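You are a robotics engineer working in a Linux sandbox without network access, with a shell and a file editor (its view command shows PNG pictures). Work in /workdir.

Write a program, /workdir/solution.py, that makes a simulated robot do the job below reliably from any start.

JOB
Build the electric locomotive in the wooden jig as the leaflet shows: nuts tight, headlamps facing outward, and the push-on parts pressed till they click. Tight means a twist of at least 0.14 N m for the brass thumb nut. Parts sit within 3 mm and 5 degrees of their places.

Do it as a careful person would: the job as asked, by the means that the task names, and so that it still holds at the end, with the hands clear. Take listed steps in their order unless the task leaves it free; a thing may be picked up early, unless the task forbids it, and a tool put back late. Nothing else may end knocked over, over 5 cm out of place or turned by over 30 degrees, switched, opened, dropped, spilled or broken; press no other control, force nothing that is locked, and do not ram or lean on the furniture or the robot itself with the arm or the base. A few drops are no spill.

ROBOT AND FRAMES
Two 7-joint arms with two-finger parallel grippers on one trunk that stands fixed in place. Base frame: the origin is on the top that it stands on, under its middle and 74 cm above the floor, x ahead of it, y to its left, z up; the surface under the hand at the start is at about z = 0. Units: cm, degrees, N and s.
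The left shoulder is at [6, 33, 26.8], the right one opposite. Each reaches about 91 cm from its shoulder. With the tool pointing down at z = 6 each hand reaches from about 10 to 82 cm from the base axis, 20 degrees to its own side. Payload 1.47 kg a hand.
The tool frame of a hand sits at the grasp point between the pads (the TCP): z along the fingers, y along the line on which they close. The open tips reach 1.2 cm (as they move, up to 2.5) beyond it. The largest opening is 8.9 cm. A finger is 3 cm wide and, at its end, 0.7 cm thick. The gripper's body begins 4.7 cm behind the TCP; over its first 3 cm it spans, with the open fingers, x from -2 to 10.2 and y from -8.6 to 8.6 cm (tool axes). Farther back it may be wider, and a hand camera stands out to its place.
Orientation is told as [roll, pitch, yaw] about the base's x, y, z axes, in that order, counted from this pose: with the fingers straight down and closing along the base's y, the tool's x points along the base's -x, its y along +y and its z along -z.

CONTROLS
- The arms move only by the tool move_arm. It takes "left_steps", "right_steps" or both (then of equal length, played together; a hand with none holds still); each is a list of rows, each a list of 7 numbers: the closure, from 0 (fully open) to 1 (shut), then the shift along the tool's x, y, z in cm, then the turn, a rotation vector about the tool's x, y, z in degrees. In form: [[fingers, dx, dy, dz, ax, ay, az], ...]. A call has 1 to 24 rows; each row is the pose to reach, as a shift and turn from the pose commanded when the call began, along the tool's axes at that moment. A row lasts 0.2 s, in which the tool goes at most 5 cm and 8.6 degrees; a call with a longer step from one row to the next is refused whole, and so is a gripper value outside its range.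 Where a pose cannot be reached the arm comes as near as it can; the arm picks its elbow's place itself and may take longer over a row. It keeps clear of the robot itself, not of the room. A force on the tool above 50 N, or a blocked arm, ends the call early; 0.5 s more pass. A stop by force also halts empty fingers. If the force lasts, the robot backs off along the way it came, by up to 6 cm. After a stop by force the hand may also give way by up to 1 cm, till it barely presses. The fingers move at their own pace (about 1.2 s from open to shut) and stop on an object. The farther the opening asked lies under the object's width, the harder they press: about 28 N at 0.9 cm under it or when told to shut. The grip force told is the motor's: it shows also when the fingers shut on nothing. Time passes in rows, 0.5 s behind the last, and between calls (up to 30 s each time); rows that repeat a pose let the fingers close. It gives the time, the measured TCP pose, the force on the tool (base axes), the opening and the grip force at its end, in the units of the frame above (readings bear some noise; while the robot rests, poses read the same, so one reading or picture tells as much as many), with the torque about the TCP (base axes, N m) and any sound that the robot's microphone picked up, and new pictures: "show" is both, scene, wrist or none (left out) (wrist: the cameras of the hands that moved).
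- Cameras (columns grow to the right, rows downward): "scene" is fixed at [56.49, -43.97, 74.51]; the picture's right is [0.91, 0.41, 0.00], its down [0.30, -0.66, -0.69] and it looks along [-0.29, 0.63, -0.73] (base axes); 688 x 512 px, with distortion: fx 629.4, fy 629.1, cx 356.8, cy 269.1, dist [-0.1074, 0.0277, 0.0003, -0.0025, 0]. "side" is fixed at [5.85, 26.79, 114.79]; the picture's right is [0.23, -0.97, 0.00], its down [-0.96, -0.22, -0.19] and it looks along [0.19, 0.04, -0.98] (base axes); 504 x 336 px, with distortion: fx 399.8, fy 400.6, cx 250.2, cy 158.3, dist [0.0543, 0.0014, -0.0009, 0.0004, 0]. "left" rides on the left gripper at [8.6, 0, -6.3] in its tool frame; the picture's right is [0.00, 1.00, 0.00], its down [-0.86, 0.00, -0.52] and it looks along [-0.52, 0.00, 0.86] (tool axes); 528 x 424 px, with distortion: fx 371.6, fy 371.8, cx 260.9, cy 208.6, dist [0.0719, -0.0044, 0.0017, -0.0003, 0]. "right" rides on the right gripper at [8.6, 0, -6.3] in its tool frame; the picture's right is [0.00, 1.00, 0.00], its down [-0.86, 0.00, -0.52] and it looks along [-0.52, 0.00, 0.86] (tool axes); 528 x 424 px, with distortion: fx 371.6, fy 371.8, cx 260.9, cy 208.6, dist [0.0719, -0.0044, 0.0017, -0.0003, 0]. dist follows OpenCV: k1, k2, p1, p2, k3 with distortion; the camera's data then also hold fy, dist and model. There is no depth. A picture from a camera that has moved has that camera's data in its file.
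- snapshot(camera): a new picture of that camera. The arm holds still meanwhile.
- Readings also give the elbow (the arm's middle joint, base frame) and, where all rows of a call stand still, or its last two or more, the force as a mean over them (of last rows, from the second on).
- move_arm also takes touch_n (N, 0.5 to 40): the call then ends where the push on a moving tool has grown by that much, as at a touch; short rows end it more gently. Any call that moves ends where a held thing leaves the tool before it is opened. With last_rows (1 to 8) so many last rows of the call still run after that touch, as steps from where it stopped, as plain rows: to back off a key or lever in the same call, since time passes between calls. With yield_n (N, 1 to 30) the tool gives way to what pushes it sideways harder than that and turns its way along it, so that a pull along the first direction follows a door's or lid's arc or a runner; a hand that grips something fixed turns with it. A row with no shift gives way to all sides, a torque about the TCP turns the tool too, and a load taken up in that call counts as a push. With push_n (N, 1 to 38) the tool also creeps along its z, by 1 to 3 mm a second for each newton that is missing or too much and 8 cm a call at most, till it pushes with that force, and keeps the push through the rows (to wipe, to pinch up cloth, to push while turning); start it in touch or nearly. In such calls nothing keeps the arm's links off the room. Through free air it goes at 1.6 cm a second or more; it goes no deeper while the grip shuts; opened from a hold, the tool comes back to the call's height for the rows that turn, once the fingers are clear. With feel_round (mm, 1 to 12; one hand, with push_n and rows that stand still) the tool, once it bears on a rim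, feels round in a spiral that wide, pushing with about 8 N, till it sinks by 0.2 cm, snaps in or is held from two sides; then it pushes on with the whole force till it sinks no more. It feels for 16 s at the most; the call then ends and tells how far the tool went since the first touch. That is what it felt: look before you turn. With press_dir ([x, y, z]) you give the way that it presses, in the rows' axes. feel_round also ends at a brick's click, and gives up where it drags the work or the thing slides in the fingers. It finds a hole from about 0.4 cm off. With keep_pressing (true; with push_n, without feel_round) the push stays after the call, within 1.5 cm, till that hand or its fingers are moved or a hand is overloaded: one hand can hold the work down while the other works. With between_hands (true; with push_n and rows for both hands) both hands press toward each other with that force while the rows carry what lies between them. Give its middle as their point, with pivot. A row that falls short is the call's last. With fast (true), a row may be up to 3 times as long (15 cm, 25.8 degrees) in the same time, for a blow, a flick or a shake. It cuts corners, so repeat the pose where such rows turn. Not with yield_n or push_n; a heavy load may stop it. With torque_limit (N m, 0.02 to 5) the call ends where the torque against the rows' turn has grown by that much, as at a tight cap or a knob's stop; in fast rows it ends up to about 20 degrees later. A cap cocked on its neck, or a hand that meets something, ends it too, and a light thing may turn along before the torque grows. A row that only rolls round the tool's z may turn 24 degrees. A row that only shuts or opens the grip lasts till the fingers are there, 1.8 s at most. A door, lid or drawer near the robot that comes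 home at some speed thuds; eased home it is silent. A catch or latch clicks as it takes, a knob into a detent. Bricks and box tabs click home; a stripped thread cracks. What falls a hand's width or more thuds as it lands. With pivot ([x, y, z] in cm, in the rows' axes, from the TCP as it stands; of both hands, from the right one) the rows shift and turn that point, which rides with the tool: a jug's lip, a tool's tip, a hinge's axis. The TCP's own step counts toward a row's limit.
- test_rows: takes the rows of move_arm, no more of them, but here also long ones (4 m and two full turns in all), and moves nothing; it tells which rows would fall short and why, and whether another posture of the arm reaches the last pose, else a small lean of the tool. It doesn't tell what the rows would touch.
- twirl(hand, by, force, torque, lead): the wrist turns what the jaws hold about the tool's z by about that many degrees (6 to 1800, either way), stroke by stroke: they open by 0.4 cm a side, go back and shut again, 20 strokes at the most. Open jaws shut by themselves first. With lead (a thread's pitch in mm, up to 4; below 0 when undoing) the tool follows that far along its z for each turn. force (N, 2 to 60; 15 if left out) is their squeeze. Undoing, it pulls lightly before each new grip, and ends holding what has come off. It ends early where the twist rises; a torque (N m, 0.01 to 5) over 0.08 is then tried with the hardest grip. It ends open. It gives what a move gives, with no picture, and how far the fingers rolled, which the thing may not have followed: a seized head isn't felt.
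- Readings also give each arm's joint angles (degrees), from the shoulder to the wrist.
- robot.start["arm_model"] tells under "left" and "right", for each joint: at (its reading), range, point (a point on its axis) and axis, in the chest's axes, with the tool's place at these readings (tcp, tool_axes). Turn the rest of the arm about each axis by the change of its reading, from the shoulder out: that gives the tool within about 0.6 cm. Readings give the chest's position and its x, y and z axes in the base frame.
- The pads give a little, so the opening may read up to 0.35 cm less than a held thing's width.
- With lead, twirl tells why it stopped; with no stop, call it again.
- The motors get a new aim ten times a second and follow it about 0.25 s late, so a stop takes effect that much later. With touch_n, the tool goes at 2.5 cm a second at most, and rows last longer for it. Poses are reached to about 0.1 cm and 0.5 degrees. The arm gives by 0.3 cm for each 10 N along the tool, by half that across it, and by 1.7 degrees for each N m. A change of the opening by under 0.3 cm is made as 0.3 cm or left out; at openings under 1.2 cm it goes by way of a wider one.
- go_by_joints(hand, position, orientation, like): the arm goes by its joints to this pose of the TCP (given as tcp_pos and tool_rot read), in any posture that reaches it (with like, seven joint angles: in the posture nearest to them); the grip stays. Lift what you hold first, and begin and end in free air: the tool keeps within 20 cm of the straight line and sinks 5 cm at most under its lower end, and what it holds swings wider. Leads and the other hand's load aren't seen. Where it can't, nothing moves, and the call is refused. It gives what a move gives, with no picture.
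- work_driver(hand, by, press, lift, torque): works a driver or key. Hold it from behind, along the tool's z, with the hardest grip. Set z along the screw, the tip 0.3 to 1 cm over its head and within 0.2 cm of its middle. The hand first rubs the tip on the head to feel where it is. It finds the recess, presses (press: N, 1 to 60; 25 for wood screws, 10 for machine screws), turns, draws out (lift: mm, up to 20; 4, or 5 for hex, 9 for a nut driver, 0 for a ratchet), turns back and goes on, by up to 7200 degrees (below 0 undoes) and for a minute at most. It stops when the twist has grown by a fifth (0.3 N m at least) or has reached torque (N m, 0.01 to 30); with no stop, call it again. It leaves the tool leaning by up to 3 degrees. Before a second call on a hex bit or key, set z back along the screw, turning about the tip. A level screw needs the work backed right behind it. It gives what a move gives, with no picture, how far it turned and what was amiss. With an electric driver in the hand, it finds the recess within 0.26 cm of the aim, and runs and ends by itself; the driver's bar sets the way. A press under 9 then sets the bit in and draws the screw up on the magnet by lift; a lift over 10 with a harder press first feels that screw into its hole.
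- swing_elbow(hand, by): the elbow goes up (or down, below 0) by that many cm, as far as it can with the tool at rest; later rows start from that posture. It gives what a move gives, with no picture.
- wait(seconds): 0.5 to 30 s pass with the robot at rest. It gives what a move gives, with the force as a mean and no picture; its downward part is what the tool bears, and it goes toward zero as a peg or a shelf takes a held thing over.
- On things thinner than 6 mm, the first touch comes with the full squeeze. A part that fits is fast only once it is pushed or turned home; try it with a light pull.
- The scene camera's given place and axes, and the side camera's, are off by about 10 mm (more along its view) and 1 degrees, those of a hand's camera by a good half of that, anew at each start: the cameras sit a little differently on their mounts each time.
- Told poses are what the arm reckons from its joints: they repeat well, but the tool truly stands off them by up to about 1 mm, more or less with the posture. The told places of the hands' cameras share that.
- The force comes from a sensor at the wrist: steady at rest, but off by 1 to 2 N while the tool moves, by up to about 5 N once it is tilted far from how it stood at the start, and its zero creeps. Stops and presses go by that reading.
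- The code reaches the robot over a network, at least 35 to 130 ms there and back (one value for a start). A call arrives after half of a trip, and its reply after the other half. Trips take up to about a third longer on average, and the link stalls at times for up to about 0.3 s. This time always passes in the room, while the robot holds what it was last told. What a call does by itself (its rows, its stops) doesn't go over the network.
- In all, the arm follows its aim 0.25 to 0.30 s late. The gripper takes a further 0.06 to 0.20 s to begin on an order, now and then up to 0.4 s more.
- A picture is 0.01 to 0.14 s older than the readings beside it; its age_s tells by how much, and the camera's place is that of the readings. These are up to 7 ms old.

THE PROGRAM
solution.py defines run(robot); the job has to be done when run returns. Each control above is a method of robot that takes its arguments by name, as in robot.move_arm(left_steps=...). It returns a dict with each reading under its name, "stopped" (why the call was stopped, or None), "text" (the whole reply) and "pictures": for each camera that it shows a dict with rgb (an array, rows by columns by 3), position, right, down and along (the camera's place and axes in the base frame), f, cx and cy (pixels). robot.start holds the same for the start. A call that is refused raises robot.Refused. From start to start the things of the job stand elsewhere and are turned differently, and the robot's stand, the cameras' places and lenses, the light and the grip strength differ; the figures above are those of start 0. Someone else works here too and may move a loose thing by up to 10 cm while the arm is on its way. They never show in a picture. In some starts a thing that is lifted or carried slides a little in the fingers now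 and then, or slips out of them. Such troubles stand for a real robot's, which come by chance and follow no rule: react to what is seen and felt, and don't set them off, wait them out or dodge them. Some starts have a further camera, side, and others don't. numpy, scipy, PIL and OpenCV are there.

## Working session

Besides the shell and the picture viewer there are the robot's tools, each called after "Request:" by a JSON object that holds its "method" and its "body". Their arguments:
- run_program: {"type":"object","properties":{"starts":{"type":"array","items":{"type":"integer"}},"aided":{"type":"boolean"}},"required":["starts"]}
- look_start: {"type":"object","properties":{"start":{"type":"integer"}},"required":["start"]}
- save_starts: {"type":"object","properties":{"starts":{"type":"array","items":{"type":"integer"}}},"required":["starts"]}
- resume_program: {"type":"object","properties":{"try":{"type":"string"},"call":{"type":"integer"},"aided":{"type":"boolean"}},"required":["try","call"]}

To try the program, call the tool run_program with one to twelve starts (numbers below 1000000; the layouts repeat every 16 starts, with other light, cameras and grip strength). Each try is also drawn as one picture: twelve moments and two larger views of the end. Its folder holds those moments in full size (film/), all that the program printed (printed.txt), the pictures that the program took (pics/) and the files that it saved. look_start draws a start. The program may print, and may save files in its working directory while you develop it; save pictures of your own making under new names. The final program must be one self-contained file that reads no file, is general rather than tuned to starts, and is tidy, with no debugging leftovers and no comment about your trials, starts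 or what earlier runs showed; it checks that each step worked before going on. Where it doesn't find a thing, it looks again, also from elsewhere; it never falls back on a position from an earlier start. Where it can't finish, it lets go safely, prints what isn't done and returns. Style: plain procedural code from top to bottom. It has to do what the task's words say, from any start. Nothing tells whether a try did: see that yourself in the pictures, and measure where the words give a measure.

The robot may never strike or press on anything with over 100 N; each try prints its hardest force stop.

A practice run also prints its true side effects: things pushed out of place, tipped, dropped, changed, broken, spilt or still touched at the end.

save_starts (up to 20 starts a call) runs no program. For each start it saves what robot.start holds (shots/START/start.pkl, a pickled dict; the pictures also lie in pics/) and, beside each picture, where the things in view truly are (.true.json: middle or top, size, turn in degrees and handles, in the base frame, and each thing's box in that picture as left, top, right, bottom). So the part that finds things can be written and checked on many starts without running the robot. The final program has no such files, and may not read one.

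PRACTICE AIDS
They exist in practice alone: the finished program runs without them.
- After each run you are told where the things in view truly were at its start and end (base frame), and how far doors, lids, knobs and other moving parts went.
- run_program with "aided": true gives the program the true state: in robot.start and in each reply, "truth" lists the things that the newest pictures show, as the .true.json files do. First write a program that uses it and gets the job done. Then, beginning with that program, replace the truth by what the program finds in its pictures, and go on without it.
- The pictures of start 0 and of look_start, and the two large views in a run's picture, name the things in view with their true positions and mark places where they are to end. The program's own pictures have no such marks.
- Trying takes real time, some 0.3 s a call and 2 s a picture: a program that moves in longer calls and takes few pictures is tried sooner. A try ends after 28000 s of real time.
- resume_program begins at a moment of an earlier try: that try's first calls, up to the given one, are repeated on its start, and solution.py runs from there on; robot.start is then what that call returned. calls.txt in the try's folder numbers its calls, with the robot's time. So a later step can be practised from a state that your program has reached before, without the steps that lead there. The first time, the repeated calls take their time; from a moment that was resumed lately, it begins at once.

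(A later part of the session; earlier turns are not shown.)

```bash
cd /workdir && cat src/i_find.py src/j_survey.py src/k_plan.py
```

```text
# ---------------------------------------------------------------- finding the parts

KIT = dict(chassis=1, wheelset=2, motor=1, footplate=1, disc=2, nut=2, board=1, speaker=1, cab=1, bonnet=2,
           coupling=2, roof=1, pantograph=1, lamp=2)
ROUND = ("disc", "nut", "speaker")
ONE_WAY = ("bonnet", "coupling", "lamp")
UPRIGHT, ON_A_SIDE = [(0, 0, 0)], [(90, 0, 0), (-90, 0, 0)]
ON_THE_TABLE = (1, 1, 0.03, 0.1, 0.1, 15)


def resting(kind, turn):
    """The pose of a part that is turned over and lies on the table with its middle at the origin."""
    T = pose(turn=turn)
    return flat(*-middle(kind, T)[:2], -apply(T, np.vstack(MODELS[kind]["corners"]))[:, 2].min()) @ T


def placements(places, yaws, rest):
    poses = np.repeat([[flat(0, 0, 0, yaw) @ rest for yaw in yaws]], len(places), 0)
    poses[:, :, :2, 3] += np.array(places)[:, None, :2]
    return poses.reshape(-1, 4, 4)


def likeness(kind, poses, views, most):
    """For each pose: the share of a part's surface that shows its paint, less the share that shows the bare table."""
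    model = MODELS[kind]
    area = np.cumsum(model["area"] * (model["facing"] @ poses[0][2, :3] > -0.5))
    i = np.searchsorted(area, (np.arange(most) + 0.5) / most * area[-1])
    points = carried(poses, model["skin"][i])
    total, weight, possible = 0, 1e-9, 0
    for view in views:
        found = colours(view)
        rays = unit(np.einsum("na,nab->nb", camera(view)[:3, 3] - points.mean(1), poses[:, :3, :3]))
        facing = np.clip(rays @ model["facing"][i].T, 0, None)
        shown, pixels = lookup(view, points)
        shown &= ~view["covered"][pixels]
        total += (facing * shown * (fits(found[pixels], model["limits"][i]) * 1.0 - view["bare"][pixels])).sum(1)
        weight += (facing * shown).sum(1)
        possible += facing.sum(1)
    return total / (0.75 * weight + 0.25 * possible)


def climb(kind, T, views, steps, most):
    """Shifts and turns a part on the table, in ever smaller steps, to where the colours agree best."""
    for step in steps:
        turn = np.degrees(2 * step / extent(kind).max())
        for _ in range(5):
            here = middle(kind, T) * [1, 1, 0]
            places = here + apply(flat(0, 0, 0, yaw_of(T)), lattice([0, -step, step], [0, -step, step], [0]))
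            poses = placements(places, [0] if kind in ROUND else [0, -turn, turn], pose(-here) @ T)
            merits = likeness(kind, poses, views, most)
            T = poses[merits.argmax()]
            if merits.argmax() == 0:
                break
    return T, merits.max()


def pixels_per_cm(view, point):
    return focal(view)[0] / norm(point - camera(view)[:3, 3])


def standing_free(kind, T, views):
    """The share of a band round a part's outline that shows the table or other known things."""
    free = []
    for view in views:
        scale = pixels_per_cm(view, T[:3, 3])
        distance = cv2.distanceTransform(1 - silhouette(view, [(kind, T)]), cv2.DIST_L2, 3)
        free += [(view["bare"] | view["covered"])[(distance > 3.5 + 0.1 * scale) & (distance < 4.5 + 0.5 * scale)]]
    return np.concatenate(free + [[0]]).mean()


def judged(kind, T, views):
    """A guess, fitted to the edges and given a merit."""
    scale = max(pixels_per_cm(view, T[:3, 3]) for view in views)
    change, match = refine([(kind, T)], views, ON_THE_TABLE, 1.2 + scale * np.array([0.2, 0.1, 0.04, 0.03]), most=350)
    T = change @ T
    colour = max(0, likeness(kind, T[None], views, 300)[0])
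    return dict(kind=kind, pose=T, merit=match * colour * (0.3 + 0.7 * standing_free(kind, T, views)))


def best_views(views, points):
    """The three views that show most of some points, from near and from above."""
    merits = []
    for view in views:
        colours(view)
        shown, pixels = lookup(view, points)
        ray = camera(view)[:3, 3] - points.mean(0)
        merits.append(np.mean(shown & ~view["covered"][pixels]) ** 2 * ray[2] / norm(ray) ** 2)
    return [views[k] for k in np.argsort(merits)[:-4:-1] if merits[k] > 0.45 * max(merits)]


def cover(views, solids):
    """Marks the pixels that known things account for."""
    for view in views:
        colours(view)
        shown = [(kind, T) for kind, T in solids if inside(view, project(view, apply(T, MODELS[kind]["edge"]))).any()]
        view["covered"] = view["fingers"] | (cv2.dilate(silhouette(view, shown), np.ones((7, 7), np.uint8)) > 0)


def patches(views, where):
    """Groups of cells at which something stands that no known thing accounts for."""
    points = np.c_[GRID[where], np.full(where.sum(), 0.9)]
    seen, bare = tally(views, points)
    solid = np.zeros(where.shape, np.uint8)
    solid[where] = (bare == 0) & (seen > tally(views, points, "covered")[1])
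    solid = cv2.morphologyEx(solid, cv2.MORPH_OPEN, np.ones((2, 2), np.uint8), anchor=(0, 0))
    count, labels = cv2.connectedComponents(cv2.dilate(solid, np.ones((3, 3), np.uint8)))
    cells_, labels = GRID[solid > 0], labels[solid > 0]
    return [np.insert(cells_[labels == k], 2, 0.9, 1) for k in range(1, count) if (labels == k).sum() * CELL ** 2 > 0.6]


def likely_poses(kind, rest, places, views):
    """The few ways in which a part at rest near some places would agree best with the colours there."""
    upright, length = rest[2, 2] > 0.9, extent(kind).max()
    period = 360 if kind in ONE_WAY or not upright else 1 if kind in ROUND else 180
    yaws = np.arange(0, period, 7.5 if length > 8 else 15)
    poses = placements(places, yaws, rest)
    merits = likeness(kind, poses, views, 50).reshape(len(places), -1)
    best = merits.max(0)
    peaks = (best >= np.roll(best, 1)) & (best >= np.roll(best, -1)) & (best > max(0.2, best.max() - 0.25))
    chosen = []
    for k in np.argsort(-best):
        if peaks[k] and all(abs(wrap(yaws[k] - yaws[j], period)) > 35 for j in chosen):
            chosen.append(k)
    steps = np.array([2, 1, 0.5]) * (0.12 + 0.02 * length)
    return [climb(kind, poses[merits[:, k].argmax() * len(yaws) + k], views, steps, int(80 + 16 * length))
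            for k in chosen[:4]]


def guesses(patch, views, kinds, turns):
    """What a patch could be: each kind of part that suits its size and colours, in its likeliest poses."""
    views, found = best_views(views, patch), []
    centre, sides, _ = cv2.minAreaRect(np.float32(patch[:, :2]))
    places = np.vstack([centre, thinned(patch[:, :2], 10), (thinned(patch[:, :2], 9) + centre) / 2])
    for kind in kinds if views else []:
        for turn in turns(kind):
            rest = resting(kind, turn)
            size = np.abs(rest[:3, :3]) @ extent(kind)
            room_for_it = 2.2 * np.prod(size[:2] + 0.5 * size[2] + 1)
            if max(sides) + CELL > 0.55 * size[:2].max() and len(patch) * CELL ** 2 < room_for_it:
                found += [(kind, T, colour * (0.3 + 0.7 * standing_free(kind, T, views)))
                          for T, colour in likely_poses(kind, rest, places, views) if colour > 0.35]
    return [judged(kind, T, views) for kind, T, merit in found if merit > max(0.3, 0.7 * max(f[2] for f in found))]


def solids_of(things):
    return [(thing["kind"], thing["pose"]) for thing in things]


def overlap(a, b):
    reach = min(extent(a["kind"]).min(), extent(b["kind"]).min()) / 4
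    return any(depths(MODELS[p["kind"]], apply(inv(p["pose"]) @ q["pose"], thinned(MODELS[q["kind"]]["skin"], 200))).min() < -0.2
               or norm(middle(p["kind"], p["pose"]) - middle(q["kind"], q["pose"])) < 4 * reach for p, q in ((a, b), (b, a)))


def missing():
    return [kind for kind, count in KIT.items() if sum(thing["kind"] == kind for thing in state["things"]) < count]


def recognise(views, where, turns):
    """Adds the missing parts that the views show to the known things, the plainest first."""
    tried = {}
    for floor in (0.3, 0.2, 0.12):
        cover(views, solids_of(state["things"]) + [("leaflet", state["leaflet"])])
        found = []
        for patch in patches(views, where) if missing() else []:
            key = (len(patch), *patch.mean(0).round(1))
            if key not in tried:
                tried[key] = guesses(patch, views, missing(), turns)
            found += tried[key]
        for guess in sorted(found, key=lambda guess: -guess["merit"]):
            if guess["merit"] > floor and guess["kind"] in missing() and not any(overlap(guess, t) for t in state["things"]):
                state["things"].append(guess)


def as_laid_out(kind):
    return UPRIGHT + ON_A_SIDE * (kind == "lamp")


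def find_jig(views):
    for view in views:
        view["beech"] = fits(colours(view), np.array(PAINTS["beech"]))
    seen, beech = tally(views, FLOOR + 1.2 * UP, "beech")
    share = cv2.blur(np.float32(beech / np.maximum(seen, 1)), (5, 5))
    patch = FLOOR[largest_patch((share > 0.5) & (FLOOR[..., 0] > 8))]
    if len(patch) < 100:
        raise Trouble("the jig is not in sight")
    views = best_views(views, patch)
    poses = placements(np.vstack([patch.mean(0), thinned(patch, 60)]), range(0, 180, 6), np.eye(4))
    T = climb("jig", poses[likeness("jig", poses, views, 100).argmax()], views, (1, 0.5, 0.25), 400)[0]
    change, match = refine([("jig", T)], views, ON_THE_TABLE, (6, 4, 2.5, 1.5))
    return dict(kind="jig", pose=change @ T, merit=match)


def find_leaflet(views, far, left):
    """Finds the stand by its paper, then fits its foot to where the bare table ends."""
    poses = placements(lattice(far - np.array([19, 21, 23]), np.arange(-60, left - 19, 2.0), [0]), [0], np.eye(4))
    T = poses[likeness("leaflet", poses, views, 200).argmax()]
    bare = tally(views, FLOOR)[1] > 0
    band = lattice(np.arange(-3.25, 12, 0.5), np.arange(-24.25, 24.5, 0.5), [0])
    outside = np.where((band[:, 0] < -0.3) | (np.abs(band[:, 1]) > 21.3), 1, -1)
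    for step in (2, 1, 1, 0.5, 0.5, 0.25):
        poses = np.array([T @ flat(x, y, 0, 2 * turn) for x, y, turn in lattice(*[(0, -step, step)] * 3)])
        T = poses[((bare[cells(carried(poses, band), 2 * CELL)] - 0.5) @ outside).argmax()]
    return T


# ---------------------------------------------------------------- looking the table over

# Where the cameras go, 42 cm up: x, y, yaw and tilt. Those of the second round need to know where the walls are.
LOOKOUTS = dict(left=[(33, 33, 180, 5), (34, 4, 140, 8), (50, 4, 150, 30), (52, 34, 180, 30), (33, 36, 70, 10)],
                right=[(33, -33, 180, 5), (30, -8, 210, 8), (50, -4, 210, 30), (52, -34, 180, 30), (42, -54, 150, 22)])
FAR_LOOKOUTS = [(46, 56, 215, 25), (22, 66, 245, 15), (50, 76, 225, 30), (20, 86, 255, 28)]


def look_from(hand, goals):
    """Pictures from those of the poses that the arm can get to."""
    park(other(hand))
    views = []
    for goal in goals:
        if find_way(hand, goal, obstacles()):
            travel(hand, goal)
            views.append(look(hand))
    return views


def tour(hand, lookouts, shift=0.0):
    return look_from(hand, [camera_at(hand, (x - shift, y + shift, 42), yaw + 3 * shift, tilt) for x, y, yaw, tilt in lookouts])


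def work_area():
    reach = np.min([norm(GRID - shoulder(hand)[:2], axis=-1) for hand in HANDS], 0)
    return (fixtures(*state["walls"]) == 0) & (GRID[..., 0] > -8) & (reach > 7) & (reach < 84)


def map_clutter(views, where):
    """Enters the walls, the leaflet and whatever else the views show there but is no known thing."""
    cover(views, solids_of(on_the_table()) + [("leaflet", state["leaflet"])])
    heights = np.zeros(where.shape, np.float32)
    for patch in patches(views, where):
        if len(patch) * CELL ** 2 > 1.5:
            levels = np.arange(1.0, 16)
            solid = np.cumprod(tally(views, patch[:, None] * [1, 1, 0] + levels[:, None] * UP)[1] == 0, axis=1)
            heights[cells(patch)] = solid.sum(1) + 1
    seen = np.zeros(where.shape, bool)
    seen[where] = tally(views, np.insert(GRID[where], 2, 0, 1))[0] > 0
    state["unknown"] = np.where(seen, heights, state["unknown"])
    stand = np.zeros(where.shape, np.float32)
    stamp(stand, "leaflet", state["leaflet"])
    state["clutter"] = np.maximum.reduce([fixtures(*state["walls"]), cv2.dilate(stand, np.ones((4, 4))), state["unknown"]])


def first_survey():
    """Finds the walls, the leaflet, the jig and the parts, and calibrates the cameras on them."""
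    for hand in HANDS:
        T = around_shoulder(hand, 0, 33, 33)
        jump(hand, T, inverse(hand, T)[0][0])
    views = []
    for hand in HANDS[::-1]:
        own = tour(hand, LOOKOUTS[hand])
        find_fingers(own)
        state["wood"][hand] = learn_wood(own)
        views += own
    calibrate(views, [], (4, 3, 2, 1.5))
    state["clutter"] = fixtures(*find_walls(views))
    views += tour("left", FAR_LOOKOUTS)
    state["walls"] = find_walls(views)
    jig = find_jig(views)
    calibrate(views, [jig], (5, 3, 2))
    state.update(things=[jig], leaflet=find_leaflet(views, *state["walls"]), unknown=np.float32(6) * work_area())
    recognise(views, work_area(), as_laid_out)
    calibrate(views, state["things"], (4, 3, 2, 1.5))
    map_clutter(views, work_area())


# ---------------------------------------------------------------- choosing hand, grip and way

# The pairs of faces by which each part can be held: the axis across them, the two ends of the part along that
# axis, and the span of the faces sideways and upward.
FACES = dict(
    chassis=[("y", -1.2, 1.2, -2.5, 2.5, 0, 1.6)],
    wheelset=[("y", -1.9, 1.9, -0.9, 0.9, 0.55, 2.35), ("x", -1.45, 1.45, 1.5, 1.5, 1.3, 1.6),
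              ("x", -1.45, 1.45, -1.5, -1.5, 1.3, 1.6)],
    motor=[("y", -0.85, 0.85, -1.7, 1.7, 0.3, 1.7), ("z", 0, 2.0, -1.7, 1.7, -0.6, 0.6)],
    footplate=[("y", -2.9, 2.9, -3, 3, 0.5, 1.4)],
    disc=[("y", -1.7, 1.7, 0, 0, 0, 1.4)],
    nut=[("y", -1.1, 1.1, 0, 0, 0, 1.1)],
    board=[("x", -1.3, 1.3, -2, 2, 0, 1.0), ("y", -2.05, 2.05, -1.3, 1.3, 0, 1.0)],
    speaker=[("y", -1.1, 1.1, 0, 0, 0.9, 1.4)],
    cab=[("y", -2.8, 2.8, -2.5, 2.5, 2, 5.2), ("x", -2.95, 2.95, -2.5, 2.5, 2, 5.2)],
    bonnet=[("y", -2.2, 2.2, -2.5, 2.5, 0.5, 2.45), ("x", -3.1, 3.1, -2, 2, 0.5, 3.0)],
    coupling=[("y", -0.6, 0.6, -0.6, 0.6, 0, 1.5), ("x", -0.6, 1.8, 0, 0, 0, 1.0)],
    roof=[("y", -1.4, 1.4, -2, 2, 1.45, 2.1), ("x", -2.0, 2.0, -1.2, 1.2, 1.45, 2.1), ("x", -3.3, 3.3, -2, 2, 0.7, 1.25)],
    pantograph=[("y", -1.1, 1.1, -1.8, 1.8, 0, 0.9), ("x", -1.8, 1.8, -1.1, 1.1, 0, 1.0)],
    lamp=[("y", -0.6, 0.6, -0.5, 0.5, 0, 1.5), ("x", -0.8, 0.72, -0.25, 0.25, 1.15, 1.65), ("z", 0, 2.0, -0.5, 0.5, 0, 0)])
# The grips that leave room in the seat: the number of the pair of faces, the offset and the height of the fingertips.
FITTING = dict(chassis=[(0, 0, 0.35)], wheelset=[(0, 0, 0.7)], motor=[(0, 0, 1.05)], footplate=[(0, 0, 0.35)],
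               disc=[(0, 0, 0.55)], nut=[(0, 0, 0.3)], board=[(0, 0, 0.3)], speaker=[(0, 0, 0.5)],
               cab=[(0, 0, 3.0), (1, 0, 3.0)], bonnet=[(0, 0, 1.0)], coupling=[(0, 1.0, 0.35)],
               roof=[(0, 0, 1.5)], pantograph=[(0, 0, 0.2)], lamp=[(0, 0, 0.25)])
GRIP = np.dtype([("tool", float, (4, 4)), ("width", float), ("penalty", float), ("group", int), ("use", "U7")])
LEANS = (0, 10, 20, 30, 40, 50, 60, 75, 90, 105, 120, 130, 140, 150, 165, 180)
ALL_WAYS_UP = UPRIGHT + ON_A_SIDE + [(0, 90, 0), (0, -90, 0), (180, 0, 0)]
HOVER = 6.0


def tip_places(faces, corners, lean):
    """Places of the fingertips on a pair of faces, with penalties. The first suits turning the part over."""
    back = np.array([np.sin(np.radians(lean)), np.cos(np.radians(lean))])
    aside = back[::-1] * [1, -1]
    low, high = np.array(faces[3::2]), np.array(faces[4::2])
    centre, margin = (low + high) / 2, 1.4 * np.abs(aside) + 0.1
    first = np.clip(centre - 0.7 * back, np.where(back > 0.01, corners.min(0) + margin, -np.inf),
                    np.where(back < -0.01, corners.max(0) - margin, np.inf))
    tips = np.vstack([first, centre + lattice(np.arange(-2.4, 2.5, 0.3), np.arange(-1.2, 1.5, 0.3), [0])[:, :2] @ [aside, back]])
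    points = low + (high - low) * lattice(*[np.linspace(0.05, 0.95, 8)] * 2, [0])[:, :2] - tips[:, None]
    covered = (np.abs(points @ aside) < 1.3) & (points @ back > 0)
    whole = np.prod(np.maximum(high - low, 0.6))
    area = covered.mean(1) * whole
    off_centre = norm((points * covered[..., None]).sum(1) / (covered.sum(1)[:, None] + 1e-9) + tips - centre, axis=1)
    penalty = 3 * np.clip(1 - area / min(whole, 0.8), 0, 1) + off_centre + 0.4 * np.abs((tips - centre) @ aside)
    return [(tip, cost, k == 0) for k, (tip, cost) in enumerate(zip(tips, penalty)) if area[k] > min(0.3, 0.4 * whole)]


@cache
def grips_of(kind):
    """Poses of the tool in a part's axes, in groups of like direction."""
    model, found, group = MODELS[kind], [], 0
    for number, faces in enumerate(FACES[kind]):
        axis, near, far = faces[:3]
        width, reach = far - near, pose((0, 0, -tip_depth(far - near)))
        plane = pose((near + far) / 2 * (np.array(list("xyz")) == axis), dict(x=(0, 0, 90), y=(0, 0, 0), z=(90, 0, 0))[axis])
        corners = apply(inv(plane), np.vstack(model["corners"]))[:, ::2]
        for lean in LEANS + tuple(-lean for lean in LEANS[1:-1]):
            places = [(tip, 1 + cost, "turning" if first else "") for tip, cost, first in tip_places(faces, corners, lean)]
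            places += [(tip, 0, "fitting") for k, *tip in FITTING[kind] if k == number and lean == 0]
            for flip in (0, 180):
                turned = pose(turn=(0, lean, 0)) @ tool((0, 0, 0), flip) @ reach
                tools = np.array([plane @ flat(x, 0, z) @ turned for (x, z), _, _ in places])
                clear = depths(model, carried(tools, body_points(width)[::3]).reshape(-1, 3)).reshape(len(tools), -1).min(1) > 0.5
                found += [(T, width, cost, group, use) for T, (_, cost, use), ok in zip(tools, places, clear) if ok]
                group += 1
    return np.array(found, GRIP)


def likenesses(kind, T):
    """All poses in which a part looks as it does in the given one."""
    period = 15 if kind in ROUND else 360 if kind in ONE_WAY else 180
    return np.array([T @ flat(0, 0, 0, yaw) for yaw in range(0, 360, period)])


def finger_room(poses, width, maps):
    """The room that the fingers have, opened a little or well beyond a width."""
    return np.array([hand_room(poses, finger_points(min(width + spare, WIDEST)), maps, -1) for spare in (0.6, 1.4)])


def hand_costs(places, grips, maps, seats=False):
    """For each place of a part and each grip: how cramped the hand is (infinite where it has no room)."""
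    poses = places[:, None] @ grips["tool"]
    lowest = poses[..., 2, 3] + poses[..., 2, 2] * tip_depth(grips["width"]) - 1.4 * np.abs(poses[..., 2, 0])
    possible = (poses[..., 2, 2] < -0.45) & (poses[..., 2, 0] > -0.68) & (np.abs(poses[..., 2, 1]) < 0.2) & (lowest > 0.06)
    cost = np.where(possible & ((grips["use"] == "fitting") | (not seats)), 0.0, np.inf)
    for width in set(grips["width"]):
        chosen = np.isfinite(cost) & (grips["width"] == width)
        body = hand_room(poses[chosen], body_points(min(width + 1.0, WIDEST)), maps, 0.5)
        fingers = np.ones((2, len(body))) if seats else finger_room(poses[chosen], width, maps)
        cramped = 0.6 * np.clip(2 - body, 0, 2) + 2 * np.clip(0.75 - fingers, 0, 1).sum(0) + np.abs(poses[chosen, 2, 0])
        cost[chosen] = np.where((body > 0.3) & (fingers[0] > 0), cramped, np.inf)
    return cost


def grip_costs(places, grips, maps, seats=False):
    """For each place of a part, hand and grip: how awkward it is to hold the part there."""
    poses, cost = places[:, None] @ grips["tool"], hand_costs(places, grips, maps, seats)
    costs = np.full((len(places), 2, len(grips)), np.inf)
    for k, hand in enumerate(HANDS):
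        wrist = norm(poses[..., :3, 3] - 25 * poses[..., :3, 2] - shoulder(hand), axis=-1)
        chosen = np.isfinite(cost) & (wrist < 80)
        if chosen.any():
            angles, strain = inverse(hand, poses[chosen])
            clear = arm_room(hand, angles, maps, inverse(other(hand), parking(other(hand)))[0])
            costs[:, k][chosen] = np.where(clear > 0, cost[chosen] + strain + 0.5 * np.clip(3 - clear, 0, 3), np.inf)
    return costs.reshape(len(places), -1)


def worth_trying(grips, starts, maps):
    """The grips for fitting and turning, and of each other group those that suit the part's present place best."""
    cost = hand_costs(starts, grips, maps) + grips["penalty"]
    keep = grips["use"] != ""
    for group in set(grips["group"][np.isfinite(cost).any(0)]):
        keep[np.where(grips["group"] == group, cost, np.inf).argmin(1)] = True
    return grips[keep]


def free_spots(thing, maps):
    """Places with room round them: near the part, between the arms and in front of each."""
    taken = (maps[0][..., 0] > 0) | ~work_area() | (GRID[..., 0] < 4)
    distance = cv2.distanceTransform(np.uint8(~taken), cv2.DIST_L2, 5) * CELL - norm(extent(thing["kind"])[:2]) / 2
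    spots = []
    for anchor in (middle(thing["kind"], thing["pose"])[:2], (40, 0), (20, 0), (40, 30), (40, -30), (25, 60)):
        cost = np.where(distance > 1.5, norm(GRID - anchor, axis=-1) + 5 * np.clip(5 - distance, 0, None), np.inf)
        spot = GRID.reshape(-1, 2)[cost.argmin()]
        if np.isfinite(cost.min()) and all(norm(spot - other_spot) > 6 for other_spot in spots):
            spots.append(spot)
    return spots


def plan(thing, seats):
    """The first move on the easiest way of a part to one of its seats, with stops on the table where needed."""
    kind, maps = thing["kind"], obstacles(thing)
    starts = likenesses(kind, thing["pose"])[:12 if kind in ROUND else 1]
    goals = np.vstack([likenesses(kind, seat) for seat in seats])
    seated = len(goals)
    grips = grips_of(kind)[grips_of(kind)["use"] == "fitting"]
    taking, leaving = grip_costs(starts, grips, maps), grip_costs(goals, grips, maps, seats=True)
    if (taking.min(0) + leaving.min(0)).min() > 7:
        grips = worth_trying(grips_of(kind), starts, maps)
        penalty = np.tile(grips["penalty"], 2)
        taking, leaving = grip_costs(starts, grips, maps) + penalty, grip_costs(goals, grips, maps, seats=True)
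        lying = pose(-middle(kind, thing["pose"]) * [1, 1, 0]) @ thing["pose"]
        rests = [resting(kind, (0, 0, 0))] + [lying] * int(lying[2, 2] < 0.9)
        rests += [resting(kind, turn) for turn in ALL_WAYS_UP[1:5] if lying[2, 2] < -0.5]
        stops = np.vstack([placements(free_spots(thing, maps), range(0, 360, 45), rest) for rest in rests])
        useful = np.isfinite(taking).reshape(-1, len(grips)).any(0) | (grips["use"] == "fitting")
        useful |= (grips["use"] == "turning") & (len(rests) > 1)
        at_stops = np.full((len(stops), 2 * len(grips)), np.inf)
        at_stops[:, np.tile(useful, 2)] = grip_costs(stops, grips[useful], maps)
        at_stops += 0.02 * norm(stops[:, :2, 3] - starts[0, :2, 3], axis=1)[:, None]
        onward = np.full(len(stops), np.inf)
        for _ in range(4):
            onward = 5 + (at_stops + penalty + np.minimum(leaving.min(0), (at_stops + onward[:, None]).min(0))).min(1)
        leaving, goals = np.vstack([leaving, at_stops + onward[:, None]]), np.vstack([goals, stops])
    total = taking.min(0) + leaving.min(0)
    best = total.argmin()
    grip, goal = grips[best % len(grips)], leaving[:, best].argmin()
    return dict(cost=total[best], hand=HANDS[best // len(grips)], grip=grip["tool"], width=grip["width"],
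                start=starts[taking[:, best].argmin()], goal=goals[goal], seated=goal < seated)
```

```bash
cd /workdir && cat src/l_handle.py src/m_seat.py src/n_job.py src/z_log.py
```

```text
# ---------------------------------------------------------------- taking a part and putting it down

def creep(hand, goal, step=0.3, touch=3.0):
    """Moves slowly, no farther than to a touch. Returns whether it got there."""
    return not glide(hand, goal, step, touch_n=touch)["stopped"]


def rise(hand, height):
    goal = raised(hand_pose(hand), height)
    checked(hand, glide(hand, goal, step=1.0), goal)


def surroundings(but=None):
    return solids_of(thing for thing in on_the_table() if thing is not but) + [("leaflet", state["leaflet"])]


def nearest_likeness(kind, T, wanted):
    """The pose in which a part looks as it does in T and that is turned most like another."""
    if kind in ROUND:
        turn = (inv(T) @ wanted)[:2, :2]
        return T @ flat(0, 0, 0, np.degrees(np.arctan2(turn[1, 0] - turn[0, 1], turn.trace())))
    return max(likenesses(kind, T), key=lambda P: (P[:3, :3] * wanted[:3, :3]).sum())


def relocate(thing, views):
    """Fits a loose part anew near its last place. Returns whether it is there."""
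    kind, T = thing["kind"], thing["pose"]
    cover(views, surroundings(thing))
    here = middle(kind, T) * [1, 1, 0]
    rests = [pose(-here) @ T]
    if abs(T[2, 1]) > 0.9:
        rests.append(resting(kind, (-90 * np.sign(T[2, 1]), 0, 0)))
    places = here + lattice(*[(0, -0.7, 0.7)] * 2, [0])
    poses = [T] + [P for rest in rests for P, _ in likely_poses(kind, rest, places, views)]
    best = max((judged(kind, P, views) for P in poses), key=lambda guess: guess["merit"])
    note("relocate", kind, round(best["merit"], 2), gap(T, nearest_likeness(kind, best["pose"], T)))
    if best["merit"] > 0.25:
        thing["pose"] = nearest_likeness(kind, best["pose"], T)
    return best["merit"] > 0.25


def viewpoints(hand, thing, grasp):
    """Poses near a grasp from which the camera has a part in full view, the best first."""
    point, near = middle(thing["kind"], thing["pose"]), 16 + 0.5 * extent(thing["kind"]).max()
    tilt = np.degrees(np.arcsin(grasp[2, 0]))
    return [looking_at(hand, point, near + farther, yaw_of(grasp) + turn, max(tilt, least))
            for least in (-5, -15, -25, -45) for turn in (0, 40, -40) for farther in (0, 5, 11)]


def roomy_opening(grasp, width, but):
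    """How far the fingers can open round a part without meeting its neighbours."""
    maps = obstacles(but)
    openings = np.minimum(width + np.array([0.5, 0.8, 1.1, 1.4]), WIDEST)
    rooms = [min(hand_room(grasp[None], finger_points(opening), maps, -1)[0], 0.5) for opening in openings]
    return openings[len(rooms) - 1 - np.argmax(rooms[::-1])]


def check_grip(hand, view, spread):
    """Fits the held part to a picture. Returns how far it is from where it was thought to be."""
    thing, grip = state["held"][hand]
    kind, T = thing["kind"], view["tool"] @ grip
    if abs(view["opening"] - state["width"] + 0.1) > 0.35:
        raise Trouble(f"the {kind} is not in the hand as it should be")
    change, match = refine([(kind, T)], [view], spread, (7, 4, 2.5, 1.5, 1.2), axes=view["tool"])
    thing["pose"] = nearest_likeness(kind, change @ T, T)
    state["held"][hand] = thing, inv(view["tool"]) @ thing["pose"]
    view["screened"] = cv2.dilate(silhouette(view, solids_of([thing])) | finger_mask(view), np.ones((13, 13), np.uint8))
    note("grip", kind, round(match, 2), gap(T, thing["pose"]))
    return norm(middle(kind, thing["pose"]) - middle(kind, T))


def pick_up(thing, move):
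    """Takes a part as planned. Returns False if a close look calls for a new plan."""
    hand, kind = move["hand"], thing["kind"]
    park(other(hand))
    thing["pose"] = move["start"]
    opening = roomy_opening(thing["pose"] @ move["grip"], move["width"], thing)
    if not travel_to_any(hand, viewpoints(hand, thing, thing["pose"] @ move["grip"])):
        raise Trouble(f"the {hand} camera cannot get a view of the {kind}")
    set_fingers(hand, max(opening, 5.0))
    views = [look(hand)]
    if not relocate(thing, views):
        state["things"] = [known for known in state["things"] if known is not thing]
        raise Trouble(f"the {kind} is not where it was")
    if norm(gap(move["start"], thing["pose"]) * [1, 1, 1, 0.08, 0.08, 0.08]) > 1.0:
        return False
    grasp = thing["pose"] @ move["grip"]
    set_fingers(hand, roomy_opening(grasp, move["width"], thing))
    travel(hand, raised(grasp, 4.0))
    if not creep(hand, grasp):
        raise Trouble(f"the fingers met something on their way to the {kind}")
    views.append(look(hand))
    change, match = refine(solids_of([thing]), views, (0.3, 0.3, 0.15, 0.1, 0.1, 1), (5, 3, 2, 1.5, 1.2), surroundings(thing))
    note("two views", round(match, 2), gap(thing["pose"], change @ thing["pose"]), (change @ thing["pose"])[2, 3].round(2))
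    set_fingers(hand, 0)
    view = look(hand)
    state["held"][hand], state["width"] = (thing, inv(view["tool"]) @ change @ thing["pose"]), move["width"]
    check_grip(hand, view, (0.1, 0.1, 0.003, 0.1, 0.1, 2))
    rise(hand, 2.0)
    return True


def let_go(hand, spare, height):
    thing, grip = state["held"][hand]
    thing["pose"] = hand_pose(hand) @ grip
    set_fingers(hand, min(state["width"] + spare, WIDEST))
    state["held"][hand] = None
    rise(hand, height)


def put_down(hand, place):
    """Stands the held part on the table."""
    thing, grip = state["held"][hand]
    travel(hand, raised(place @ inv(grip), 2.5))
    check_grip(hand, look(hand), (0.2, 0.1, 0.2, 0.5, 4, 1))
    creep(hand, raised(place @ inv(state["held"][hand][1]), -0.4), 0.2, 2.0)
    let_go(hand, 1.0, 4.0)
    thing["pose"] = place


# ---------------------------------------------------------------- fitting a part

# The leaflet's steps. Each part has what it sits on, its distance from the middle (a pair has one each way), its
# height over the underside of the chassis, and how far it has to be lifted to come clear of its seat.
STEPS = dict(chassis=("jig", 0, 0, 1.2), wheelset=("chassis", 3.6, -0.3, 3.1), motor=("chassis", 0, 1.2, 1.6),
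             footplate=("chassis", 0, 1.5, 2.7), disc=("chassis", 6.4, 3.1, 2.4), nut=("chassis", 6.4, 4.5, 1.0),
             board=("footplate", 0, 3.1, 0.65), speaker=("board", 0, 4.1, 0.7), cab=("footplate", 0, 3.1, 2.4),
             bonnet=("footplate", 6.075, 3.1, 5.2), coupling=("footplate", 10.75, 1.88, 0.95),
             roof=("cab", 0, 7.6, 0.7), pantograph=("roof", 0, 9.7, 0.6), lamp=("bonnet", 8.095, 6.35, 0.65))
TOPS = dict(board=(1.0, 1.0), speaker=(0, 1.4), cab=(4.8, 5.2), bonnet=(0, 3.25), coupling=(0, 1.5),
            roof=(1.0, 2.1), lamp=(0, 2.0))
PUSH_ON = ("board", "speaker", "cab", "bonnet", "coupling", "roof", "pantograph", "lamp")


def assembly():
    return [thing for thing in state["things"] if "seat" in thing]


def seats_of(kind):
    """A part's seats in the jig's axes."""
    _, x, z, _ = STEPS[kind]
    return [flat(0, 0, 2.55, yaw) @ flat(x, 0, z) for yaw in ((0, 180) if x else (0,))]


def open_seats(kind):
    taken = [thing["seat"][:3, 3] for thing in assembly() if thing["kind"] == kind]
    return [seat for seat in seats_of(kind) if all(norm(seat[:3, 3] - place) > 1 for place in taken)]


def host_of(kind, seat):
    hosts = [thing for thing in assembly() if thing["kind"] == STEPS[kind][0]]
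    return min(hosts, key=lambda host: norm(host["seat"][:3, 3] - seat[:3, 3]))


def seat_pose(kind, seat):
    host = host_of(kind, seat)
    return host["pose"] @ inv(host["seat"]) @ seat


def sight_assembly(views, host):
    """Fits all that is built so far to pictures, then the part that the next one sits on by itself."""
    built = assembly()
    change, match = refine(solids_of(built), views, (0.4, 0.4, 0.15, 0.15, 0.15, 0.7), (14, 9, 6, 4, 2.5, 1.5, 1.2),
                           most=600, axes=host["pose"])
    if match < 0.2:
        raise Trouble("the locomotive is not where it was")
    note("assembly", round(match, 2), gap(host["pose"], change @ host["pose"]), (change @ built[0]["pose"])[:3, 3])
    for thing in built:
        thing["pose"] = change @ thing["pose"]
    rest = solids_of(thing for thing in built if thing is not host)
    change, match = refine(solids_of([host]), views, (0.03, 0.03, 0.003, 0.01, 0.01, 0.2), (2.5, 1.5, 1.2), rest,
                           axes=host["pose"])
    note("host", host["kind"], round(match, 2), gap(host["pose"], change @ host["pose"]))
    host["pose"] = change @ host["pose"]


def height_over(hand, goal):
    """How far the held part still is over a pose, allowing for the give of the arm."""
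    return (hand_pose(hand) @ state["held"][hand][1])[2, 3] - goal[2, 3]


def stand_still(hand, rows, **options):
    return command("move_arm", **{hand + "_steps": [[state["closure"][hand], 0, 0, 0, 0, 0, 0]] * rows}, **options)


def line_up(hand, seat, views):
    """Looks at the held part and at its seat. Returns the seat's pose."""
    thing = state["held"][hand][0]
    views.append(look(hand))
    check_grip(hand, views[-1], (0.1, 0.1, 0.003, 0.1, 0.5, 1))
    sight_assembly(views, host_of(thing["kind"], seat))
    return nearest_likeness(thing["kind"], seat_pose(thing["kind"], seat), thing["pose"])


def fit_part(hand, goal):
    thing, grip = state["held"][hand]
    kind = thing["kind"]
    seat = min(seats_of(kind), key=lambda seat: norm(seat_pose(kind, seat)[:3, 3] - goal[:3, 3]))
    lead = STEPS[kind][3]
    aside = flat(0.3 * (kind == "bonnet"), 0)
    beside = 7.5 if extent(kind).max() > 10 else 3.0
    if not travel_to_any(hand, [raised(goal @ inv(grip), lead + up) @ flat(0, side * beside)
                                for up in (5, 8) for side in (1, -1, 0)]):
        raise Trouble(f"the {hand} arm has no way to the seat of the {kind}")
    views = []
    goal = line_up(hand, seat, views)
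    above = raised(goal @ aside @ inv(state["held"][hand][1]), lead + 0.6)
    checked(hand, glide(hand, at_height(above, hand_pose(hand)[2, 3]), 2.0), at_height(above, hand_pose(hand)[2, 3]))
    creep(hand, above, 0.5)
    goal = line_up(hand, seat, views)
    grip = state["held"][hand][1]
    creep(hand, raised(goal @ aside @ inv(grip), lead + 0.3))
    if kind == "bonnet":
        creep(hand, raised(goal @ aside @ inv(grip), 0.8))
        creep(hand, raised(goal @ inv(grip), 0.8), 0.1)
    creep(hand, raised(goal @ inv(grip), 0.5 if kind == "motor" else -0.3), 0.15, 2.5)
    note("touch", kind, gap(goal, hand_pose(hand) @ grip))
    look(hand)
    clicked = False
    if kind == "nut":
        stand_still(hand, 5, push_n=3, yield_n=1)
        note("pushed", kind, gap(goal, hand_pose(hand) @ grip))
        if height_over(hand, goal) > 0.83:
            stand_still(hand, 8, push_n=5, feel_round=3)
            note("felt", kind, gap(goal, hand_pose(hand) @ grip))
        stand_still(hand, 5, push_n=2, yield_n=1)
        look(hand)
        for _ in range(8):
            reply = command("twirl", hand=hand, by=360, force=20, torque=0.2, lead=1.5)
            note("twirled", kind, gap(goal, hand_pose(hand) @ grip))
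            look(hand)
            note("truth", [(t["centre"], t["yaw"]) for t in state.get("truth", []) if "nut" in t["name"]])
            if reply["stopped"]:
                break
    elif kind == "motor":
        if height_over(hand, goal) > 0.9:
            stand_still(hand, 8, push_n=5, feel_round=3)
            note("felt", kind, gap(goal, hand_pose(hand) @ grip))
    else:
        stand_still(hand, 6, push_n=4, yield_n=1)
        note("pushed", kind, gap(goal, hand_pose(hand) @ grip))
        if height_over(hand, goal) > max(0.3, 0.75 * lead * (lead < 1)):
            reply = stand_still(hand, 8, push_n=8, feel_round=3)
            clicked = "click" in reply["text"]
            note("felt", kind, gap(goal, hand_pose(hand) @ grip))
        for force in (7, 10, 13, 16) if kind in PUSH_ON and not clicked else ():
            reply = stand_still(hand, 8, push_n=force, yield_n=1)
            note("pushed", kind, force, gap(goal, hand_pose(hand) @ grip))
            clicked = "click" in reply["text"]
            if clicked:
                break
        stand_still(hand, 8, push_n=1, yield_n=1)
        look(hand)
    let_go(hand, 0.6, 5.0)
    if kind in TOPS and not clicked:
        opening, top = TOPS[kind]
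        set_fingers(hand, opening)
        T = goal @ inv(grip)
        T[2, 3] = goal[2, 3] + top + tip_depth(opening)
        creep(hand, raised(T, 1.2), 0.5)
        creep(hand, raised(T, -0.3), 0.15, 2.5)
        note("top touch", kind, gap(T, hand_pose(hand)))
        for force in (6, 10, 14, 18, 22, 27, 33):
            reply = stand_still(hand, 8, push_n=force, yield_n=1)
            note("pressed", kind, force, gap(T, hand_pose(hand)))
            if "click" in reply["text"]:
                break
        stand_still(hand, 8, push_n=1, yield_n=1)
        rise(hand, 4.0)
    thing.update(seat=inv(host_of(kind, seat)["pose"] @ inv(host_of(kind, seat)["seat"])) @ goal, pose=goal)
    set_fingers(hand, 6.0)
    view = look(hand)
    sight_assembly([view], host_of(kind, seat))
    rest = solids_of(known for known in assembly() if known is not thing)
    change, match = refine(solids_of([thing]), [view], (0.1, 0.1, 0.3, 2, 2, 2), (7, 4, 2.5, 1.5, 1.2), rest, axes=thing["pose"])
    note("SEATED", kind, round(match, 2), gap(thing["pose"], change @ thing["pose"]))


# ---------------------------------------------------------------- the job

def begin(robot):
    state.update(robot=robot, reading=robot.start, arms=robot.start["arm_model"], things=[], wood={},
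                 chest=np.array(robot.start["chest position"]), closure=dict.fromkeys(HANDS, 0.0),
                 held=dict.fromkeys(HANDS), zoom=dict.fromkeys(HANDS, 1.0), clutter=fixtures(60, 56))
    state["told mount"] = {hand: inv(hand_pose(hand)) @ told_pose(robot.start["pictures"][hand]) for hand in HANDS}
    state["mount"] = dict(state["told mount"])


def loose(kind):
    return [thing for thing in state["things"] if thing["kind"] == kind and "seat" not in thing]


def search(place):
    """Looks round a place for missing parts."""
    hand = min(HANDS, key=lambda hand: norm(place[:2] - shoulder(hand)[:2]))
    bearing = bearing_of(hand, pose(place))
    park(other(hand))
    set_fingers(hand, WIDEST)
    views = []
    for turn in (0, 70, -70):
        if travel_to_any(hand, [looking_at(hand, place * [1, 1, 0], distance, bearing + 180 + turn, tilt)
                                for tilt in (15, 30, 0, -15) for distance in (36, 42)]):
            views.append(look(hand))
    where = work_area() & (norm(GRID - place[:2], axis=-1) < 18)
    recognise(views, where, as_laid_out)
    note("searched", missing())


def advance(kind):
    """Makes one move with a part of a kind: to its seat, or to a place on the table that is better to take it from."""
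    thing = loose(kind)[0]
    move = plan(thing, [seat_pose(kind, seat) for seat in open_seats(kind)])
    note("PLAN", kind, move["hand"], round(move["cost"], 1), move["seated"], move["start"][:3, 3], move["goal"][:3, 3])
    if not np.isfinite(move["cost"]):
        raise Trouble(f"the {kind} is out of reach")
    try:
        picked = pick_up(thing, move)
    except Trouble as trouble:
        note("TROUBLE", trouble)
        state["held"] = dict.fromkeys(HANDS)
        state["things"] = [known for known in state["things"] if known is not thing]
        set_fingers(move["hand"], move["width"] + 0.6)
        rise(move["hand"], 4)
        return search(thing["pose"][:3, 3])
    if picked:
        (fit_part if move["seated"] else put_down)(move["hand"], move["goal"])


def run(robot):
    begin(robot)
    first_survey()
    state["things"][0]["seat"] = np.eye(4)
    for kind in STEPS:
        while open_seats(kind):
            advance(kind)
import time as _time, pickle as _pickle, traceback as _tb, os as _os, glob as _glob
np.set_printoptions(suppress=True, linewidth=220, precision=2)
def note(*a):
    with open('log.txt', 'a') as f: print(f"[{state.get('calls',0)} t={state['reading']['time_s']:.0f} cpu={_time.process_time():.0f}]", *a, file=f)
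_command = command
def command(name, **kw):
    state['calls'] = state.get('calls', 0) + 1
    try: r = _command(name, **kw)
    except Trouble as e: note('REFUSED', name, e); raise
    h = kw.get('hand') or ('left' if 'left_steps' in kw else 'right' if 'right_steps' in kw else None)
    rest = [l for l in r['text'].split('\n') if not l.startswith(('left_', 'right_', 'chest', 'time_s', 'truth')) and 'joints allow a turn' not in l]
    extra = {k: v for k, v in r.items() if not k.startswith(('left', 'right', 'chest', 'time_s', 'truth', 'text', 'pictures')) and v is not None}
    if h:
        rows = kw.get(h + '_steps')
        o = {k: v for k, v in kw.items() if k not in ('hand', 'like', 'position', 'orientation', h + '_steps')}
        note('  >', name, h[0], (len(rows), np.round(rows[-1], 2).tolist()) if rows else '', o or '', 'tcp', r[h + '_tcp_pos'], r[h + '_tool_rot'], 'F', r[h + '_ft_force'], 'M', r[h + '_ft_torque'], 'w', r[h + '_opening'], r[h + '_gripper_force'], 'q', np.round(r[h + '_joint angles']).astype(int).tolist(), rest or '', extra or '')
    elif name == 'wait' and (rest or extra): note('  > wait', rest, extra)
    if 'truth' in r: state['truth'] = r['truth']
    return r
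_look = look
def look(hand):
    v = _look(hand); v['number'] = state['views'] = state.get('views', -1) + 1
    with open('views.pkl', 'ab') as f:
        _pickle.dump({**{k: x for k, x in v.items() if k in ('hand','tool','opening','focal','centre','dist','number')}, 'rgb': cv2.imencode('.png', v['rgb'])[1], 'call': state['calls'], 'mount': dict(state['mount']), 'zoom': dict(state['zoom']), 'told mount': state['told mount'], 'wood': dict(state['wood']), 'q': {h: reading(h, 'joint angles') for h in HANDS}, 'tcp': hand_pose(hand), 'held': state['held'][hand] and (state['held'][hand][0]['kind'], state['held'][hand][1]),
                      'things': [(t['kind'], t['pose']) for t in on_the_table()], 'truth': state.get('truth'), 'leaflet': state.get('leaflet')}, f)
    note('  view', v['number'], hand, 'F', state['reading'][hand + '_ft_force'])
    return v
def checkpoint(name):
    import gzip
    with gzip.open(f"ck_{state['calls']:04d}_{name}.pkl.gz", 'wb', 1) as f:
        _pickle.dump({k: v for k, v in state.items() if k not in ('robot', 'reading')}, f)
def restore(robot, path):
    import gzip
    state.update(_pickle.load(gzip.open(path)), robot=robot, reading=robot.start)
_advance = advance
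def advance(kind):
    checkpoint(kind)
    return _advance(kind)
_run = run
def run(robot):
    try: _run(robot)
    except Exception: note('CRASH', _tb.format_exc()); print('CRASH', _tb.format_exc()[-300:])
    note('END')
```

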